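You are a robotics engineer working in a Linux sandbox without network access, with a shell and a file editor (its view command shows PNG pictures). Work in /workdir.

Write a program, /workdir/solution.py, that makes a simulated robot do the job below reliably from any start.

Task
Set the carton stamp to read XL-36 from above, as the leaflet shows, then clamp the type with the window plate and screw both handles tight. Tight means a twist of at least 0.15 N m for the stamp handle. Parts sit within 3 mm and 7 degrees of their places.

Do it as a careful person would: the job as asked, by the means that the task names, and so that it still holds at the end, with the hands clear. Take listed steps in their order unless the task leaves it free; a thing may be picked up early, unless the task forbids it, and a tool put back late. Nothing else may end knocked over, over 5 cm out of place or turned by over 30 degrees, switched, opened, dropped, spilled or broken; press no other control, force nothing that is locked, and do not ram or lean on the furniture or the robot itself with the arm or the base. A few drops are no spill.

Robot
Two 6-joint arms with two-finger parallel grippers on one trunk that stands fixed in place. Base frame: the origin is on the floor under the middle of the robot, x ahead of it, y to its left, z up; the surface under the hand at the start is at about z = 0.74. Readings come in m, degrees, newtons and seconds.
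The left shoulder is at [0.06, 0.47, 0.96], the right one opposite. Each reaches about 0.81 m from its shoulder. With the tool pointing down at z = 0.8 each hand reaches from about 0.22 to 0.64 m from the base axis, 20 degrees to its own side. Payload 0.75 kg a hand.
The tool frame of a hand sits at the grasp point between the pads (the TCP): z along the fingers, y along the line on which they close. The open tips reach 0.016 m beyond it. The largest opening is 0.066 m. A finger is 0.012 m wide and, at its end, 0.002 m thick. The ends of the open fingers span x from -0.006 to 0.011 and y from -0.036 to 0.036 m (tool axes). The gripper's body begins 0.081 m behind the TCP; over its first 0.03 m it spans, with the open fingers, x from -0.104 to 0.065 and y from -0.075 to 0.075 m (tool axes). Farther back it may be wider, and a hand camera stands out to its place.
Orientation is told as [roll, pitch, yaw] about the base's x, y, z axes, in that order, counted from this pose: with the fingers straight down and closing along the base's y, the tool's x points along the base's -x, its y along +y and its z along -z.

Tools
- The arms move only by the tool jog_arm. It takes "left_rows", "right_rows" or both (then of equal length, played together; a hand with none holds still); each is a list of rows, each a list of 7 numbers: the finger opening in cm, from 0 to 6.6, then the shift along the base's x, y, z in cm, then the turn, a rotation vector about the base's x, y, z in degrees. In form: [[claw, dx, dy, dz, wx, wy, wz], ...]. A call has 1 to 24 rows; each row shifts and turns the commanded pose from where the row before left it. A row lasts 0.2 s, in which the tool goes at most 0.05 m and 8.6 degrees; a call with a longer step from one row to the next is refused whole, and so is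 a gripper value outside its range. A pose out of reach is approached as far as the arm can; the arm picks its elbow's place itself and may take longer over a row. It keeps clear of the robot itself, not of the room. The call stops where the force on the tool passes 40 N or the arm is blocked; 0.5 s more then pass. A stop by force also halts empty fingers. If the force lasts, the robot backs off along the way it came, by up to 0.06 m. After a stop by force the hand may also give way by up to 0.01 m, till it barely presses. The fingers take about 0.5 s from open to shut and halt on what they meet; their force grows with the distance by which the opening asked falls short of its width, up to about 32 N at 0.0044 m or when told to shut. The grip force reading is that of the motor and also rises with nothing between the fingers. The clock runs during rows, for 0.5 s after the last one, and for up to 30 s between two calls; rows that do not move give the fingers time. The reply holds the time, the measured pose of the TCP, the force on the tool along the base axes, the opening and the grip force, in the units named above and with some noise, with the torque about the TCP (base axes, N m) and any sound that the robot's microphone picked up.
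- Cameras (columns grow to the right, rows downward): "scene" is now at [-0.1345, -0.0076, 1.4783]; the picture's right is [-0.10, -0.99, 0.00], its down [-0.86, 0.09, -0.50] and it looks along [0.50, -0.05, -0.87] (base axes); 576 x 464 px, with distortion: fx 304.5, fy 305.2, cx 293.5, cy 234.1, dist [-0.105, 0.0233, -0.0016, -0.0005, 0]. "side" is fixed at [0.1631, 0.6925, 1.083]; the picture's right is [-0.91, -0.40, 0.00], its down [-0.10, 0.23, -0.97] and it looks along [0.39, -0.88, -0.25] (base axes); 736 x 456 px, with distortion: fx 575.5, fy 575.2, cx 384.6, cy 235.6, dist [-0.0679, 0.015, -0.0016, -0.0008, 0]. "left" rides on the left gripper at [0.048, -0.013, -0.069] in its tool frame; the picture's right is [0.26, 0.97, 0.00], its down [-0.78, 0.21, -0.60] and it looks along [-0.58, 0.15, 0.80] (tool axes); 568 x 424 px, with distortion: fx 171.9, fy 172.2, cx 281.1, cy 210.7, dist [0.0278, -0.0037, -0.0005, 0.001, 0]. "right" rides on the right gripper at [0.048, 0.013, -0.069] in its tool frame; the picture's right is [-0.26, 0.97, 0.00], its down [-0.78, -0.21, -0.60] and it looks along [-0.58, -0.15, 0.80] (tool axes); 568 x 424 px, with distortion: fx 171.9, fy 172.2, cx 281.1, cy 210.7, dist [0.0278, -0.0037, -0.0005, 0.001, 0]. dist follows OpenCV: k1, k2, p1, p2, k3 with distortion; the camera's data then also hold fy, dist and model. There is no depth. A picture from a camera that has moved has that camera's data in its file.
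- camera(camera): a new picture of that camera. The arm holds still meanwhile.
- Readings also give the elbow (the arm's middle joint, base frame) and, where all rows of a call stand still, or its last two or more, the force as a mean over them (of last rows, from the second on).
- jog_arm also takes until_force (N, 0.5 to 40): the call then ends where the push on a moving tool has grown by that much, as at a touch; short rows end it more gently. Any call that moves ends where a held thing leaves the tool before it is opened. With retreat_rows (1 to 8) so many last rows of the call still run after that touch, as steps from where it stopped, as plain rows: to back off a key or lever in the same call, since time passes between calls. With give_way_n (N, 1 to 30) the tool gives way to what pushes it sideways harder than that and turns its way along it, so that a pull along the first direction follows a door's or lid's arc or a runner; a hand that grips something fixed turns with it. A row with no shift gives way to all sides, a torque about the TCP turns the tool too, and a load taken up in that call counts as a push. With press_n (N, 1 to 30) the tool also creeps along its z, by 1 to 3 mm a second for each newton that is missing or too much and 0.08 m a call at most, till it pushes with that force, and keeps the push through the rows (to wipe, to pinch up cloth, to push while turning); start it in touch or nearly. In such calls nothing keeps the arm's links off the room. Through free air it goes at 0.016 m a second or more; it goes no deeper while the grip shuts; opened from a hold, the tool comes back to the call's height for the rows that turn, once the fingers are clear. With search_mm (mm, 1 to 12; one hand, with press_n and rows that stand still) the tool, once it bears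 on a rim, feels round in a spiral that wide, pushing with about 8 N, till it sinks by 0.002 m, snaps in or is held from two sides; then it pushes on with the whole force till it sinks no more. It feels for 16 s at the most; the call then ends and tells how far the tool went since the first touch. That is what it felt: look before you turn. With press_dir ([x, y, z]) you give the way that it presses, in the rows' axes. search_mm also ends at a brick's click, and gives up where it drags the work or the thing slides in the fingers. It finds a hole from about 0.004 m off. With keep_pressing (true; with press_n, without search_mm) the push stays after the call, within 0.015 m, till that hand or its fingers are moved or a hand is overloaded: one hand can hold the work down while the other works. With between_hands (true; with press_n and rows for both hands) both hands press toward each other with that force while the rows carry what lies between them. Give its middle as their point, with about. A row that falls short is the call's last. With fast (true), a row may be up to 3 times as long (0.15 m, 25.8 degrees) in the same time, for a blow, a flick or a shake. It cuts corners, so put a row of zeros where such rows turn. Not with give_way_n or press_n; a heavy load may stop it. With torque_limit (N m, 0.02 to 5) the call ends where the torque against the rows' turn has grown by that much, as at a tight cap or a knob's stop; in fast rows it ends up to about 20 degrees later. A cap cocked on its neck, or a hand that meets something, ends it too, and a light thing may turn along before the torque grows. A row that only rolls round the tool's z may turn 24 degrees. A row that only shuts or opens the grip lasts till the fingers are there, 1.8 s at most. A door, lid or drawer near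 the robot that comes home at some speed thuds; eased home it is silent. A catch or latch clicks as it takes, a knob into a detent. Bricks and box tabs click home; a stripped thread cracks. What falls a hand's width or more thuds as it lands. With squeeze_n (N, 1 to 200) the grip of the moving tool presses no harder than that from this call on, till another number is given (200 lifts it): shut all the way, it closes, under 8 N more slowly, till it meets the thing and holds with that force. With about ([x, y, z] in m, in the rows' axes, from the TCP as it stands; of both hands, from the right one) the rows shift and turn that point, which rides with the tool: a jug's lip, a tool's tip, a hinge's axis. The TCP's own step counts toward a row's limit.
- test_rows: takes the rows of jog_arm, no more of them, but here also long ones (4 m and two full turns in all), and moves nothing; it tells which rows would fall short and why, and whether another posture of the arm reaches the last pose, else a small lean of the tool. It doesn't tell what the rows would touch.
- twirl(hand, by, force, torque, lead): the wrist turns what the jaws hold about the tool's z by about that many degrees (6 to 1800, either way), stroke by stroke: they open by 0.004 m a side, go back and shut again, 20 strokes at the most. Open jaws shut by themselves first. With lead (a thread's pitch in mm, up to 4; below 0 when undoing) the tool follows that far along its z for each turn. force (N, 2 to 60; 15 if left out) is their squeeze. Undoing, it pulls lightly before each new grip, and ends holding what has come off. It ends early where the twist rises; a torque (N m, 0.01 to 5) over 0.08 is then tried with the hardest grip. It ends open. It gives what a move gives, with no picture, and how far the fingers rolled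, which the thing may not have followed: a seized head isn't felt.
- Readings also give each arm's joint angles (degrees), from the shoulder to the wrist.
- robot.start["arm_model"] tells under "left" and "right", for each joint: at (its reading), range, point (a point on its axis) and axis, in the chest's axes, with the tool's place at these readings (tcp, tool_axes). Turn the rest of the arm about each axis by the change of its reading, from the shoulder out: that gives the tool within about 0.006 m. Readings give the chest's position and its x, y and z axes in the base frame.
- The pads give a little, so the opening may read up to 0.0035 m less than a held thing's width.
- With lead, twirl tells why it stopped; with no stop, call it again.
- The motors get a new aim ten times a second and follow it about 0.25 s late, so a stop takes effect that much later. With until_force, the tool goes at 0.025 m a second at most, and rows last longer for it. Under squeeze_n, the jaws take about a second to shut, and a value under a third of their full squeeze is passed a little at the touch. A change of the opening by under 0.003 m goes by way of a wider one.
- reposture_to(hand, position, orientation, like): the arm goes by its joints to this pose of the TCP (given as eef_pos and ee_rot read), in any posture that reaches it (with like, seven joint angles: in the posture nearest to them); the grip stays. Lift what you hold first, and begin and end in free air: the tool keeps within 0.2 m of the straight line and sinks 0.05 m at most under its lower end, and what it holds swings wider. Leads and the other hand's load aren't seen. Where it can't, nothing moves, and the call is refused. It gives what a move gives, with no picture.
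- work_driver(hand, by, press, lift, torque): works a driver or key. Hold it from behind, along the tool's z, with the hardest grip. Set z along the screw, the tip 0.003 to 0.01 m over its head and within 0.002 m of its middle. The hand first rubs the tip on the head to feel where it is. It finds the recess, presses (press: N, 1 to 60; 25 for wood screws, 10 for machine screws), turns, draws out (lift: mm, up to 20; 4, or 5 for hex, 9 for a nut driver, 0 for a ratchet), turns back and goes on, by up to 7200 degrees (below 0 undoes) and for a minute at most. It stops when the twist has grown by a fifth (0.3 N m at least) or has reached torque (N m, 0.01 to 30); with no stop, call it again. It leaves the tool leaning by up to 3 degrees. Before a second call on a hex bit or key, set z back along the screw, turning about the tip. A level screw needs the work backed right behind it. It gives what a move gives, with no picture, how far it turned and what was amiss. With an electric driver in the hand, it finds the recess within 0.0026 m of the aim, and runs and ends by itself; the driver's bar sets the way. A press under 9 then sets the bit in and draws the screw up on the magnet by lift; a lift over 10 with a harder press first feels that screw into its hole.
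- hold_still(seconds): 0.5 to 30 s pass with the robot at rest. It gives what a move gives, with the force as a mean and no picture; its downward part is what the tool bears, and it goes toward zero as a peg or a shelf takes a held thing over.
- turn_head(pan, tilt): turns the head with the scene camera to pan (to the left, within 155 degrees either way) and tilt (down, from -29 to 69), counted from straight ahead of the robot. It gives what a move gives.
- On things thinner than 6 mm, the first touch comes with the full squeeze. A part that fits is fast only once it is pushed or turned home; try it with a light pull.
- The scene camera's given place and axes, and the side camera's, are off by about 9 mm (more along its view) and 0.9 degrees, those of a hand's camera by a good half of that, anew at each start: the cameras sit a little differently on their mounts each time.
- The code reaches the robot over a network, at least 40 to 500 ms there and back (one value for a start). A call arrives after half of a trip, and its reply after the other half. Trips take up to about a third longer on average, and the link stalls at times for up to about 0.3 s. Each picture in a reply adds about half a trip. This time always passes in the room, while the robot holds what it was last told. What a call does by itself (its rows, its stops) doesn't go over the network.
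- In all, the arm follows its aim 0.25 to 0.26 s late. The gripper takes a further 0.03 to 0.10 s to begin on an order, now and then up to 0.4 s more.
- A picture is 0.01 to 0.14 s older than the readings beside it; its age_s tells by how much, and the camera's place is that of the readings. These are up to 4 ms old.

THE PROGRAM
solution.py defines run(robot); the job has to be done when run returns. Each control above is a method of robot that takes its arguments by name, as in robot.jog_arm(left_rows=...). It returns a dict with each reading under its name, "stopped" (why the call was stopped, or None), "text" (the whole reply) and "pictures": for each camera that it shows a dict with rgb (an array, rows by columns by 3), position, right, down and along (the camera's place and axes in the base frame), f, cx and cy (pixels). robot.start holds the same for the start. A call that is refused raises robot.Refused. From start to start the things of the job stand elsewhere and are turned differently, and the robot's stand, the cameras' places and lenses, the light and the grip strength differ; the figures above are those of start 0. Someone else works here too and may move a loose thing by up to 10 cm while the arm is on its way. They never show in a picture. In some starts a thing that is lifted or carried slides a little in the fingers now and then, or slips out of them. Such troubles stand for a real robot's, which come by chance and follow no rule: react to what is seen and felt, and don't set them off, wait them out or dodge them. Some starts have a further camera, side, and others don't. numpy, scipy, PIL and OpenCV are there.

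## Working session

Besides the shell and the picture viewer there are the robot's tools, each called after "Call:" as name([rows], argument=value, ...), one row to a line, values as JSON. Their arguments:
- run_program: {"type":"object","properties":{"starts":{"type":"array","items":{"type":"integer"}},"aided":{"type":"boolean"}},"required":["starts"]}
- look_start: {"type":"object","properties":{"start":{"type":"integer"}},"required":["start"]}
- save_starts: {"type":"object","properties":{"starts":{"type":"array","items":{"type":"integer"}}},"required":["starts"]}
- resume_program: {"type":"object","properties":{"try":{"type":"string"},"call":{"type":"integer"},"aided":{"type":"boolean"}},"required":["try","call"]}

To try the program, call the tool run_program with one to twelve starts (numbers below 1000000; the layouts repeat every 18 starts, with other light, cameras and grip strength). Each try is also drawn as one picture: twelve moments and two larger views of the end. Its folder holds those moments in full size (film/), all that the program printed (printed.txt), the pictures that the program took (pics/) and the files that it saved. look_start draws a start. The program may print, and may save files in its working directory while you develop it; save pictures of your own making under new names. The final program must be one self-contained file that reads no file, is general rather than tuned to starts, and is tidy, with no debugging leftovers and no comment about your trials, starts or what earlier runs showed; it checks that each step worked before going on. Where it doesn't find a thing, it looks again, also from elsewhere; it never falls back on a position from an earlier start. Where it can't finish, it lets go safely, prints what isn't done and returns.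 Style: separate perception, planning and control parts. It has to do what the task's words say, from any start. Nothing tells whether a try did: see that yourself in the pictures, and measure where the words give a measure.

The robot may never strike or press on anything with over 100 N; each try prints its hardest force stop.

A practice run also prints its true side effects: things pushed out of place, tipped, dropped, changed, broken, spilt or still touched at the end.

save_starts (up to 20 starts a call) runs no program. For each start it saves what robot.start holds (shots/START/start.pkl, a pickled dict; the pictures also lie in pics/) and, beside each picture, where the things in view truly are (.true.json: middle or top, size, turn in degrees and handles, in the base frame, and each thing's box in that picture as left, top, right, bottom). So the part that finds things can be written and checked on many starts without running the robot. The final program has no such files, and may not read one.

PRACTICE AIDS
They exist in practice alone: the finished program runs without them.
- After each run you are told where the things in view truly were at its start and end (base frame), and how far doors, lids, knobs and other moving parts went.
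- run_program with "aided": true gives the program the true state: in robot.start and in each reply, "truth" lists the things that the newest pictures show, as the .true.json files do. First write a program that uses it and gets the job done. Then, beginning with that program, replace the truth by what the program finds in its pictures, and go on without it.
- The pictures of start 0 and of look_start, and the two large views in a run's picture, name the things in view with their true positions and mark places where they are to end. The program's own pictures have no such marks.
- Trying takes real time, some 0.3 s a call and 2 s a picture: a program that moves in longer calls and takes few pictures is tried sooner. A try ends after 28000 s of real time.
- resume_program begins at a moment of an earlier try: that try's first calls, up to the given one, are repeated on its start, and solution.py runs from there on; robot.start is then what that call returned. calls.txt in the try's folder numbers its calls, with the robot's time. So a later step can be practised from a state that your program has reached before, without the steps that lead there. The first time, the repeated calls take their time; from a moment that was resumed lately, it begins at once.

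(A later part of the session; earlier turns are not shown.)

```bash
cd /workdir && ls && wc -l src/*.py
```

```text
build.py
dev
pics
runs
shots
solution.py
src
start0
tmp
   160 src/a_base.py
   449 src/b_models.py
   329 src/c_vision.py
   319 src/d_parts.py
   135 src/e_motion.py
   225 src/f_planner.py
   184 src/g_control.py
   353 src/h_workcell.py
   174 src/i_job.py
  2328 total
```

```bash
cd /workdir && cat src/a_base.py src/b_models.py
```

```text
"""Sets the carton stamp to XL-36, lays the window plate on it and screws both handles tight.

Lengths are in metres and angles in radians. Poses are 4x4 matrices, in the board frame unless
said otherwise: its origin lies on the board under the middle of the stamp frame, x points away
from the robot, y to the left and z up.
"""
import itertools
from functools import partial

import cv2
import numpy as np
from scipy.spatial import ConvexHull
from scipy.spatial.transform import Rotation

MM = 1e-3
DEG = np.pi / 180
X, Y, Z = np.eye(3)
NO_POINTS = np.zeros((0, 3))


class Trouble(Exception):
    """An action went wrong; it may be tried again."""


class Lost(Exception):
    """Something cannot be found, although all places have been searched."""


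# ======================================================================================
# Geometry
# ======================================================================================

def unit(vectors):
    return vectors / (np.linalg.norm(vectors, axis=-1, keepdims=True) + 1e-12)


def wrap(angle):
    return (angle + np.pi) % (2 * np.pi) - np.pi


def shift(vector):
    """Pure translation, for one vector or many."""
    vector = np.asarray(vector, float)
    pose = np.tile(np.eye(4), vector.shape[:-1] + (1, 1))
    pose[..., :3, 3] = vector
    return pose


def spin(axis, angle):
    """Pure rotation about a unit axis, for one angle or many."""
    angle = np.asarray(angle, float)[..., None, None]
    cross = np.zeros((4, 4))
    cross[:3, :3] = [[0, -axis[2], axis[1]], [axis[2], 0, -axis[0]], [-axis[1], axis[0], 0]]
    return np.eye(4) + np.sin(angle) * cross + (1 - np.cos(angle)) * (cross @ cross)


def invert(pose):
    result = np.zeros_like(pose)
    result[..., :3, :3] = np.swapaxes(pose[..., :3, :3], -1, -2)
    result[..., :3, 3] = -(result[..., :3, :3] @ pose[..., :3, 3:])[..., 0]
    result[..., 3, 3] = 1
    return result


def turn_of(pose):
    """The rotation of a pose alone."""
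    return shift(-pose[:3, 3]) @ pose


def levelled(pose):
    """The pose with its yaw and its place in the plane z = 0 alone."""
    return shift(pose[:3, 3] * (1, 1, 0)) @ spin(Z, np.arctan2(pose[1, 0], pose[0, 0]))


def carry(pose, points):
    """The points, taken along by one pose or by each of many."""
    if pose.ndim == 2:
        return points @ pose[:3, :3].T + pose[:3, 3]
    return points @ np.swapaxes(pose[..., :3, :3], -1, -2) + pose[..., None, :3, 3]


def nudge(pose, step, pivot=None):
    """The pose, shifted by step[:3] and turned by step[3:] about a pivot or its own origin."""
    pivot = pose[:3, 3] if pivot is None else pivot
    motion = np.eye(4)
    motion[:3, :3] = cv2.Rodrigues(np.array(step[3:], float))[0]
    motion[:3, 3] = pivot + step[:3] - motion[:3, :3] @ pivot
    return motion @ pose


def gap(goal, pose, pivot=None):
    """The step for which nudge() takes the pose to the goal."""
    pivot = pose[:3, 3] if pivot is None else pivot
    motion = goal @ invert(pose)
    return np.r_[carry(motion, pivot) - pivot, Rotation.from_matrix(motion[:3, :3]).as_rotvec()]


def spreads(position, angle):
    """Six spreads from one or three in millimetres and one or three in degrees."""
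    return np.r_[np.ones(3) * position * MM, np.ones(3) * angle * DEG]


def box(xs, ys, zs):
    """Corners of a box whose bounds are given in millimetres."""
    return np.array(list(itertools.product(xs, ys, zs)), float) * MM


def post(rings, sides=8):
    """Corners of an upright post with these (radius, height) rings, given in millimetres."""
    return np.array([(radius * np.cos(angle), radius * np.sin(angle), height) for radius, height in rings
                     for angle in np.arange(sides) * 2 * np.pi / sides]) * MM


def upright(axis):
    """The shortest rotation that points an axis straight up."""
    axis = unit(np.array(axis, float))
    return spin(unit(np.cross(axis, Z) + 1e-6 * X), np.arccos(axis[2]))


def solids_of(pieces):
    """The bounding planes of convex pieces, twelve to a piece."""
    faces = [np.unique(ConvexHull(piece).equations.round(7), axis=0) for piece in pieces]
    return np.array([np.resize(planes, (12, 4)) for planes in faces])


def skin_of(pieces, spacing):
    """Points spread over the faces of convex pieces, one to a cell of the given size."""
    points = list(pieces)
    for piece in pieces:
        for triangle in piece[ConvexHull(piece).simplices]:
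            count = int(np.linalg.norm(triangle - np.roll(triangle, 1, 0), axis=1).max() / spacing) + 1
            shares = [(a, b, count - a - b) for a in range(count + 1) for b in range(count + 1 - a)]
            points.append(np.array(shares) / count @ triangle)
    points = np.vstack(points)
    kept = np.unique(np.round(points / spacing), axis=0, return_index=True)[1]
    return np.unique(np.vstack(list(pieces) + [points[kept]]), axis=0)


def distances(solids, points):
    """A lower bound of each point's distance from each solid; negative inside."""
    heights = points @ solids[..., :3].reshape(-1, 3).T + solids[..., 3].ravel()
    return heights.reshape(points.shape[:-1] + solids.shape[:2]).max(-1)


def screened(solids, eye, points, reach=1.0):
    """Whether a solid lies on the line of sight from the eye to each point."""
    if not len(solids) or not len(points):
        return np.zeros(len(points), bool)
    at_eye = (solids[..., :3] @ eye + solids[..., 3] + 0.3 * MM).astype(np.float32)
    slopes = (points - eye) @ solids[..., :3].reshape(-1, 3).T + 1e-12
    slopes = slopes.astype(np.float32).reshape((len(points),) + solids.shape[:2])
    crossings = -at_eye / slopes
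    enter = np.where(slopes < 0, crossings, 0).max(-1)
    leave = np.where(slopes > 0, crossings, reach).min(-1)
    return (enter < np.minimum(leave, reach)).any(-1)


def placed(solids, pose, margin=0.0):
    """The solids in a pose, grown by a margin."""
    return solids @ invert(pose) - (0, 0, 0, margin)
# ======================================================================================
# Models: the arms, the board and the parts
# ======================================================================================

TABLE_HEIGHT = 0.74
BOARD_THICKNESS = 11 * MM
BOARD_X, BOARD_Y = (-140, 180), (-245, 245)
FRAME_TOP, SLOT_LENGTH = 18 * MM, 94.5 * MM
TYPE_TOP = 32 * MM
PLATE_TOP = 37 * MM
STUD_TOP, STUD_Y = 49 * MM, 70 * MM
THREAD_START, THREAD_PITCH = 43 * MM, 1 * MM
HANDLE_HEIGHT, BULB_HEIGHT, BULB_RADIUS = 49 * MM, 33 * MM, 16 * MM
WIDEST_OPENING = 66 * MM
HALO = 2.5 * MM
EMPTY_SOCKETS = [(-65, 205, 20.3), (15, 205, 18), (95, 205, 19), (-65, -140, 12.7), (-65, -205, 22)]
SPARE_TYPES = [(-65, 140, 16.8), (15, 140, 23.4), (95, 140, 25)]


class Chain:
    """One arm's nominal kinematics, from its shoulder to the tool."""

    UPPER = np.array([0.05955, 0, 0.3])
    FOREARM, WRIST = 0.3, 0.19974
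    LEAST_BEND = 11.5 * DEG
    MASSES = [(1, 0.79, (0.043, 0, 0.216)), (2, 0.32, (0, 0, 0.105)), (3, 0.41, (0, 0, 0.252)),
              (4, 0.115, (0, 0, 0.047)), (5, 0.42, (-0.034, 0, 0.095)), (5, 0.17, (0, 0, 0.15))]

    def __init__(self, sign):
        self.sign = sign
        self.axes = [sign * Z, Y, Y, sign * Z, Y, sign * Z]
        self.links = shift([0 * Z, 0 * Z, self.UPPER, 0 * Z, self.FOREARM * Z, 0 * Z])

    def frames(self, joints):
        """The frame of each joint and, last, that of the tool."""
        frames, frame = [], np.eye(4)
        for link, axis, angle in zip(self.links, self.axes, np.moveaxis(joints, -1, 0)):
            frame = frame @ link @ spin(axis, angle)
            frames.append(frame)
        return frames + [frame @ shift(self.WRIST * Z)]

    def tool(self, joints):
        return self.frames(joints)[-1]

    def joints(self, tool):
        """Joint angles with the elbow up and never quite straight; the wrist may fall short."""
        wrist = tool[..., :3, 3] - self.WRIST * tool[..., :3, 2]
        upper, crook = np.linalg.norm(self.UPPER), np.arctan2(self.UPPER[0], self.UPPER[2])
        cosine = ((wrist ** 2).sum(-1) - upper ** 2 - self.FOREARM ** 2) / (2 * upper * self.FOREARM)
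        bend = np.arccos(np.clip(cosine, -1, np.cos(self.LEAST_BEND)))
        waist = np.arctan2(wrist[..., 1], wrist[..., 0])
        lean = (np.arctan2(np.hypot(wrist[..., 0], wrist[..., 1]), wrist[..., 2])
                - np.arctan2(self.FOREARM * np.sin(bend), upper + self.FOREARM * np.cos(bend)))
        rest = spin(Y, -lean - bend) @ spin(Z, -waist) @ tool
        return np.stack([self.sign * waist, lean - crook, bend + crook,
                         self.sign * np.arctan2(rest[..., 1, 2], rest[..., 0, 2]),
                         np.arccos(np.clip(rest[..., 2, 2], -1, 1)),
                         self.sign * np.arctan2(rest[..., 2, 1], -rest[..., 2, 0])], -1)

    def jacobian(self, joints, point, base=np.eye(4)):
        """How each joint shifts a point of the tool and turns the tool."""
        frames = base @ np.array(self.frames(joints))
        axes = np.array([frame[:3, :3] @ axis for frame, axis in zip(frames, self.axes)])
        return np.c_[np.cross(axes, carry(frames[-1], point) - frames[:6, :3, 3]), axes].T

    def loads(self, joints):
        """The torque of the arm's own weight on each joint."""
        frames = self.frames(joints)
        torques = np.zeros(np.shape(joints))
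        for link, mass, centre in self.MASSES:
            place = frames[link][..., :3, :3] @ np.array(centre) + frames[link][..., :3, 3]
            for joint in range(link + 1):
                axis = frames[joint][..., :3, :3] @ self.axes[joint]
                lever = place - frames[joint][..., :3, 3]
                torques[..., joint] -= 9.81 * mass * (axis[..., 0] * lever[..., 1]
                                                      - axis[..., 1] * lever[..., 0])
        return torques


class Outline:
    """Points on the edges of a thing, each with the step to the next one.

    Where a point's brighter side is known, brightness is judged by its tint: weights of red, green and blue.
    """

    WHITE, ALL_BUT_BLUE = np.ones(3) / np.sqrt(3), np.array([1.2, 0, -0.35])

    def __init__(self, points, steps, brighter=0.0, tints=WHITE):
        self.points, self.steps, self.brighter, self.tints = np.broadcast_arrays(points, steps, brighter, tints)

    @classmethod
    def along(cls, segments, spacing, brighter=None):
        points, steps, owners = [], [], []
        for index, (start, end) in enumerate(np.array(segments, float)):
            count = max(1, round(np.linalg.norm(end - start) / spacing))
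            points.extend(start + np.outer(np.arange(count) + 0.5, end - start) / count)
            steps.extend([(end - start) / count] * count)
            owners.extend([index] * count)
        return cls(np.array(points), np.array(steps), 0.0 if brighter is None else np.array(brighter)[owners])

    @property
    def fields(self):
        return self.points, self.steps, self.brighter, self.tints

    def __getitem__(self, chosen):
        return Outline(*(field[chosen] for field in self.fields))

    def __add__(self, other):
        return Outline(*(np.vstack(pair) for pair in zip(self.fields, other.fields)))

    def carried(self, pose):
        turn = pose[:3, :3].T
        return Outline(carry(pose, self.points), self.steps @ turn, self.brighter @ turn, self.tints)


def ring(xs, ys, z):
    """The four sides of a level rectangle, given in millimetres."""
    corners = box(xs, ys, [z])[[0, 1, 3, 2]]
    return list(zip(corners, np.roll(corners, 1, axis=0)))


def uprights(xs, ys, zs):
    return list(box(xs, ys, zs).reshape(4, 2, 3))


def walls(outer_x, outer_y, inner_x, inner_y, zs):
    """The four boxes that make a rectangular rim."""
    return [box((outer_x[0], inner_x[0]), outer_y, zs), box((inner_x[1], outer_x[1]), outer_y, zs),
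            box(outer_x, (outer_y[0], inner_y[0]), zs), box(outer_x, (inner_y[1], outer_y[1]), zs)]


def both(half, middle=0):
    return middle - half, middle + half


class Hand:
    """The shape of a hand in its tool frame."""

    SECTIONS = [((-1.5, 9.5), (0, 2.6), 15.5), ((-16, 17.5), (0, 19.5), -25),
                ((-25, 28), (0, 31), -48), ((-20, 22), (0, 31), -78)]
    TIP = np.array([4, 0, 15.5]) * MM

    def __init__(self, sign):
        sections = [box(xs, ys, [z]) for xs, ys, z in self.SECTIONS]
        self.finger = [np.vstack(pair) for pair in zip(sections, sections[1:])]
        body = [box(both(18), both(75), (-92, -81)), box(both(32), both(75), (-103, -92)),
                box((30, 68), both(14, 13 * sign), (-100, -68)),
                box((-115, -30), both(24), (-137, -95)), box((-35, 30), both(35), (-230, -100))]
        finger = np.vstack([skin_of(self.finger[:1], 5 * MM), skin_of(self.finger[1:], 10 * MM)])
        body = skin_of(body, 16 * MM)
        self._skin = np.vstack([finger, finger * (1, -1, 1), body])
        self._sides = np.outer(np.repeat([0.5, -0.5, 0], [len(finger), len(finger), len(body)]), Y)
        self.margins = np.interp(self._skin[:, 2], [-0.08, -0.02, 0.01], [7 * MM, 2 * MM, 0])
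        self.extremes = ConvexHull(self._skin[:, ::2]).vertices

    def skin(self, opening):
        return self._skin + opening * self._sides

    def in_sight(self, opening):
        """The pieces that the hand's own camera sees: the fingers and their rail."""
        pieces = [piece + opening / 2 * Y for piece in self.finger]
        return pieces + [piece * (1, -1, 1) for piece in pieces] + [box((-40, -5), both(80), (-100, -75))]


class Fingertips:
    """The edges of the empty fingers that a hand's camera sees against the background."""

    solids = ()

    def __init__(self, opening):
        far, near, outer, far_root, outer_root = np.array(
            [(-1.1, 0, 15.5), (9.3, 0, 15.5), (8.4, 2.6, 15.5), (-13.3, 3.3, -18),
             (15.6, 16.6, -18)]) * MM + opening / 2 * Y
        segments = np.array([(far, near), (near, outer), (far, far_root), (outer, outer_root)])
        brighter = np.array([Z, Z, -X - Y, X + Y])
        mirror = (1, -1, 1)
        self.edges = Outline.along(np.vstack([segments, segments * mirror]), 1.2 * MM,
                                   np.vstack([brighter, brighter * mirror]))

    def outline(self, eye):
        return self.edges


def rim_edges(sides, outside, spacing):
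    """The outline of a rectangle round the origin, brighter outside it (1) or inside (-1)."""
    return Outline.along(sides, spacing, [outside * unit((start + end) * (1, 1, 0)) for start, end in sides])


class Frame:
    """The blue frame of the stamp, with its slot and its two studs. It stands loose on the board."""

    OUTER, SLOT = (both(27), both(90)), (both(10.5), both(47.2))

    def __init__(self):
        self.pieces = (walls(*self.OUTER, *self.SLOT, (0, 18))
                       + [post([(3.2, 18), (3.2, 49)]) + y * Y for y in both(STUD_Y)])
        self.solids = self.bulk = solids_of(self.pieces)
        self.mouth = box(*self.SLOT, [18])
        edges, self.faces = prism_edges(self.OUTER[0], [(90, 2), (90, 18), (-90, 18), (-90, 2)], 3 * MM)
        self.edges = Outline(edges.points, edges.steps, self.faces.sum(1), Outline.ALL_BUT_BLUE)
        self.slot_edges = rim_edges(ring(*self.SLOT, 18), 1, 3 * MM)

    def outline(self, eye):
        return silhouette(self.edges, self.faces, eye) + self.slot_edges

    @classmethod
    def covers(cls, points):
        """Whether each point, given in the frame's own axes, is over its blue top."""
        outer, slot = ((abs(points[..., :2]) < np.array(sides)[:, 1] * MM).all(-1)
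                       for sides in (cls.OUTER, cls.SLOT))
        return outer & ~slot


class Board:
    """The board with everything that is fixed to it."""

    def __init__(self):
        rests = [((85, 155), both(5, y)) for y in (-17, -123)]
        rims = [(both(15, x), both(width / 2 + 5, y), both(11, x), both(width / 2 + 1, y))
                for x, y, width in EMPTY_SOCKETS + SPARE_TYPES]
        spares = [box(both(half, x), both(width / 2, y), zs)
                  for x, y, width in SPARE_TYPES for half, zs in ((10, (0, 18)), (16, (18, 32)))]
        sides = [np.vstack([side, np.array(side) - BOARD_THICKNESS * Z]) for side in ring(BOARD_X, BOARD_Y, 0)]
        leaflet = np.vstack([box((192, 420), both(255), [-11]), box((322, 420), both(255), [270])])
        self.rests = [box(*rest, (0, 10)) for rest in rests]
        self.lookalikes = spares + [leaflet]
        self.wooden = sides + [box(*rim[:2], (0, 8.3)) for rim in rims] + self.rests
        self.solids = self.bulk = solids_of([box(BOARD_X, BOARD_Y, (-30, 0))] + self.rests + spares
                                            + [piece for rim in rims for piece in walls(*rim, (0, 8.3))])
        self.surroundings = solids_of([leaflet, box(both(900), both(900), (-90, -11))])
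        wooden = ([side for rest in rests for side in ring(*rest, 10)]
                  + [side for rim in rims for side in ring(*rim[2:], 8.3) + ring(*rim[:2], 8.3)])
        self.edges = Outline.along(wooden, 5 * MM) + rim_edges(ring(BOARD_X, BOARD_Y, 0), -1, 5 * MM)

    def outline(self, eye):
        return self.edges

    @staticmethod
    def covers(points, margin=0.0):
        x, y = points[..., 0], points[..., 1]
        return ((x > BOARD_X[0] * MM - margin) & (x < BOARD_X[1] * MM + margin)
                & (abs(y) < BOARD_Y[1] * MM + margin))

    @staticmethod
    def near(points):
        """Whether each point is over the part of the table on which loose things may lie."""
        return (points[..., 0] > -0.33) & (points[..., 0] < 0.26) & (abs(points[..., 1]) < 0.55)

    @classmethod
    def ground(cls, points):
        """The height of the board or of the table under each point."""
        return np.where(cls.covers(points), 0.0, -BOARD_THICKNESS)


class Unglared:
    """A shape without the top of its outline when seen at a glancing angle, at which glare may hide it."""

    def __init__(self, shape):
        self.shape, self.solids, self.top = shape, shape.solids, shape.corners[:, 2].max()

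    def outline(self, eye):
        outline = self.shape.outline(eye)
        glancing = -0.1 < unit(eye - self.top * Z)[2] < 0.5
        return outline[outline.points[:, 2] < 0.9 * self.top] if glancing else outline


class Assembly:
    """Some (shape, pose) members, taken as one thing; its riders only hide parts of it."""

    def __init__(self, members, riders=()):
        self.members = members
        self.solids = np.concatenate([placed(shape.solids, pose) for shape, pose in members]
                                     + [placed(shape.solids, pose, HALO) for shape, pose in riders])

    def outline(self, eye):
        first, *others = [shape.outline(carry(invert(pose), eye)).carried(pose) for shape, pose in self.members]
        return sum(others, first)


class Landmarks(Assembly):
    """The board together with the frame in a given pose on it."""

    def __init__(self, frame):
        super().__init__([(BOARD, np.eye(4)), (FRAME, frame)])
        self.frame = frame

    def support(self, points):
        """The height of the ground, the frame or the plate's rests under each point."""
        heights = np.where(FRAME.covers(carry(invert(self.frame), points)), FRAME_TOP, BOARD.ground(points))
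        for rest in BOARD.rests:
            over = ((points[..., :2] > rest[0, :2]) & (points[..., :2] < rest[-1, :2])).all(-1)
            heights = np.where(over, rest[-1, 2], heights)
        return heights

    def colour_chart(self):
        """Points on and round the board, and how warm the colour at each of them is."""
        around = np.mgrid[-0.2:0.19:0.014, -0.31:0.31:0.014, 0:1].reshape(3, -1).T
        around = around[(abs(carry(invert(self.frame), around)[:, :2]) > (0.045, 0.11)).any(1)]
        close = np.mgrid[-0.045:0.046:0.006, -0.108:0.11:0.006, 0.017:1].reshape(3, -1).T
        return (np.vstack([around, carry(self.frame, close)]),
                np.r_[BOARD.covers(around), np.where(FRAME.covers(close), -2.0, 1.0)])


class Shape:
    """A kind of loose part, in its own frame: z is up and 0 at its foot when it is in its place.

    Its grips are (closing axis, point between the pads, width, how far the fingertips pass it).
    """

    strokes = ()

    def __init__(self, name, colour, pieces, ups, grips, turns):
        self.name, self.colour, self.pieces, self.grips, self.turns = name, colour, pieces, grips, turns
        self.corners = np.vstack(pieces)
        self.centre = (self.corners.min(0) + self.corners.max(0)) / 2
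        self.solids = self.bulk = solids_of([piece[::len(piece) // 16 or 1] for piece in pieces])
        self.skin = skin_of(pieces, 6 * MM)
        self.rests = [self.resting(upright(up), np.zeros(3)) for up in ups]
        self.yaws = [np.arange(0, 360 / len(turns) if up is Z else 360, 12) * DEG for up in ups]

    def resting(self, turn, spot):
        """The pose with this turn that has its middle over the spot and its lowest point level with it."""
        middle, lowest = carry(turn, self.centre), carry(turn, self.corners)[:, 2].min()
        return shift(spot - (middle[0], middle[1], lowest)) @ turn


class Type(Shape):
    """A T-shaped type with a white sign on its head; it reads along x."""

    STROKE = 3.6 * MM

    def __init__(self, name, width, strokes, turns=(0,)):
        xs = both(width / 2)
        head, stem, rubber = box(xs, both(16), (18, 32)), box(xs, both(10), (2, 18)), box(xs, both(8.7), (0, 2))
        aslant = [(0, side * np.sin(68 * DEG), np.cos(68 * DEG)) for side in (1, -1)]
        super().__init__(name, "dark", [head, stem, rubber], [Z, X, -X, *aslant, -Z],
                         [(Y, 23.5 * MM * Z, 32 * MM, 1 * MM), (X, 21 * MM * Z, width * MM, 4 * MM),
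                          (Z, 16 * MM * Z, 32 * MM, 2 * MM)], turns)
        self.width, self.seen_pieces = width * MM, [head, stem]
        self.strokes = [np.c_[np.reshape(stroke, (-1, 2)) * MM, np.full(len(stroke) // 2, TYPE_TOP)]
                        for stroke in strokes]
        half = [(10, 2), (10, 18), (16, 18), (16, 32)]
        self.edges, self.faces = prism_edges(xs, half + [(-y, z) for y, z in half[::-1]], 1.2 * MM)
        self.sign = self._sign_outline()

    def _sign_outline(self):
        middle = Outline.along([pair for stroke in self.strokes for pair in zip(stroke, stroke[1:])], 0.4 * MM)
        ends = np.array([stroke[end] for stroke in self.strokes for end in (0, -1)])
        across = unit(np.cross(middle.steps[1::3], Z))
        fan = spin(Z, np.arange(10) * 36 * DEG)[:, :3, 0]
        outward = np.vstack([across, -across, np.tile(fan, (len(ends), 1))])
        points = np.vstack([middle.points[1::3]] * 2 + [np.repeat(ends, 10, 0)]) + outward * self.STROKE / 2
        room = np.linalg.norm(points[:, None] - middle.points, axis=-1).min(1)
        return Outline(points, 1.2 * MM * np.cross(outward, Z), -outward)[room > 0.47 * self.STROKE]

    def outline(self, eye):
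        edges = silhouette(self.edges, self.faces, eye)
        return edges + self.sign if unit(eye - TYPE_TOP * Z)[2] > 0.2 else edges


class Handle(Shape):
    """A pear-shaped wooden knob with a threaded hole in its foot."""

    PROFILE = [(10.45, 0), (10.35, 5), (10.8, 10), (12.35, 16), (16, 26.5), (16, 39.5), (12.8, 45.5), (6, 49)]
    CORE = [(9.6, 0), (10, 11), (14.9, 26.5), (14.9, 39.5), (12, 45.5)]

    def __init__(self):
        pieces = [post(rings, 16) for rings in zip(self.PROFILE, self.PROFILE[1:])]
        super().__init__("handle", "orange", pieces, [Z, (np.sin(78 * DEG), 0, np.cos(78 * DEG)), X],
                         [(Y, BULB_HEIGHT * Z, 2 * BULB_RADIUS, 8 * MM)], np.arange(24) * 15 * DEG)
        self.seen_pieces = pieces
        self.solids = solids_of([post(rings) for rings in zip(self.CORE, self.CORE[1:])])
        corners = np.array([(0, 0)] + self.PROFILE + [(0, 49)]) * MM
        normals = unit(np.diff(corners, axis=0)[:, ::-1] * (1, -1))
        rows = [(start + share * (end - start), normal)
                for start, end, normal in zip(corners[1:-2], corners[2:], normals[1:])
                for share in np.arange(0.75 * MM, np.linalg.norm(end - start), 1.5 * MM) / np.linalg.norm(end - start)]
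        self.flanks = np.array(rows)
        self.creases = np.array(list(zip(corners[1:-1], normals, normals[1:])))

    def outline(self, eye):
        def turned(profile, angles):
            return np.stack([profile[..., 0] * np.cos(angles), profile[..., 0] * np.sin(angles),
                             profile[..., 1] + 0 * angles], -1)

        angles = np.arange(48)[:, None] * 7.5 * DEG
        points, below, above = (turned(self.creases[:, part], angles).reshape(-1, 3) for part in range(3))
        creases = silhouette(Outline(points, np.cross(Z, points) * 7.5 * DEG), np.stack([below, above], 1), eye)
        places, normals = self.flanks[:, 0], self.flanks[:, 1]
        cosine = (((places - (0, eye[2])) * normals).sum(1) / (normals[:, 0] * np.hypot(*eye[:2]) + 1e-9))
        places, normals, half = places[abs(cosine) < 1], normals[abs(cosine) < 1], np.arccos(cosine[abs(cosine) < 1])
        angles = np.arctan2(eye[1], eye[0]) + np.array([half, -half])
        flanks = [turned(part, angles).reshape(-1, 3) for part in (places, normals[:, ::-1] * (-1.5 * MM, 1.5 * MM))]
        return creases + Outline(*flanks)


class Plate(Shape):
    """The window plate, with a hole for a stud at either end."""

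    def __init__(self):
        outer, window = (both(21), both(85)), (both(11.8), both(47.15))
        grips = [(Y, np.array([0, end * 66.1, height]) * MM, 37.8 * MM, 2.5 * MM)
                 for end in (1, -1) for height in (2.5, 5)]
        grips += [(X, np.array([0, y, 5]) * MM, 42 * MM, 2.5 * MM) for y in (-40, 0, 40)]
        super().__init__("plate", "grey", walls(*outer, *window, (0, 5)), [Z], grips, (0, np.pi))
        self.seen_pieces = self.pieces
        holes = [post([(3.7, 5)], 12) + y * Y for y in both(STUD_Y)]
        self.edges = Outline.along([side for rim in (outer, window) for z in (0, 5) for side in ring(*rim, z)]
                                   + [side for hole in holes for side in zip(hole, np.roll(hole, 1, 0))], 2 * MM)

    def outline(self, eye):
        return self.edges


def prism_edges(xs, profile, spacing):
    """The edges of a prism along x, and the normals of the two faces at each of their points.

    Its profile is a counterclockwise list of (y, z); all measures are in millimetres.
    """
    ends = [np.array([(x, y, z) for y, z in profile]) * MM for x in xs]
    normals = unit(np.cross(np.roll(ends[0], -1, 0) - ends[0], X))
    sides = list(zip(*ends)) + [side for end in ends for side in zip(end, np.roll(end, -1, 0))]
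    faces = list(zip(normals, np.roll(normals, 1, 0))) + [(normal, cap) for cap in (-X, X) for normal in normals]
    counts = [len(Outline.along([side], spacing).points) for side in sides]
    return Outline.along(sides, spacing), np.repeat(faces, counts, 0)


def silhouette(edges, faces, eye):
    """Those edges at which one face is turned to the eye and the other away."""
    return edges[np.einsum("pfi,pi->pf", faces, eye - edges.points).prod(1) < 0]


ROOM = solids_of([box((-400, 192), both(900), (600, 847))]
                 + [box((0, 1200), both(100, y), (600, 1600)) for y in both(740)])
BOARD, FRAME, PLATE, HANDLE = Board(), Frame(), Plate(), Handle()
TYPES = [
    Type("X", 22, [(-7, 8, 7, -8), (-7, -8, 7, 8)], (0, np.pi)),
    Type("L", 18, [(-4.1, 8.1, -4.1, -7.9, 5, -7.9)]),
    Type("-", 12.7, [(-1.8, 0, 1.8, 0)], (0, np.pi)),
    Type("3", 18.9, [(-4.7, 5.4, -2.9, 7.3, 0, 8.1, 2.9, 7.3, 4.6, 4.8, 4, 2, 1.9, 0.5, -0.3, 0.2),
                     (-0.3, 0.2, 2.5, -0.2, 4.7, -2, 5.1, -4.5, 3.5, -7.1, 0, -8.1, -3.3, -7.2, -5.2, -5.2)]),
    Type("6", 20.3, [(3.9, 7.9, 1, 8, -2.4, 6.8, -5, 3.5, -6.2, -1, -6.1, -4, -4, -7, 0, -8, 4, -7, 6.2, -3.5,
                      5.2, 0, 2, 1.9, -1.5, 2, -4.7, 0.3, -6.1, -2.5)]),
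]
SPARES = [
    Type("2", 16.8, [(-4.2, 4.2, -2.8, 7, 0, 8, 2.8, 7, 4.1, 3.8, 2.8, 0.2, -4.2, -8, 4.3, -8)]),
    Type("4", 23.4, [(3.8, -8.1, 3.8, 8.1, -7.5, -3.2, 7.5, -3.2)]),
    Type("M", 25, [(-8.7, -8, -8.7, 8, 0, -2.2, 8.7, 8, 8.7, -8)]),
]
```

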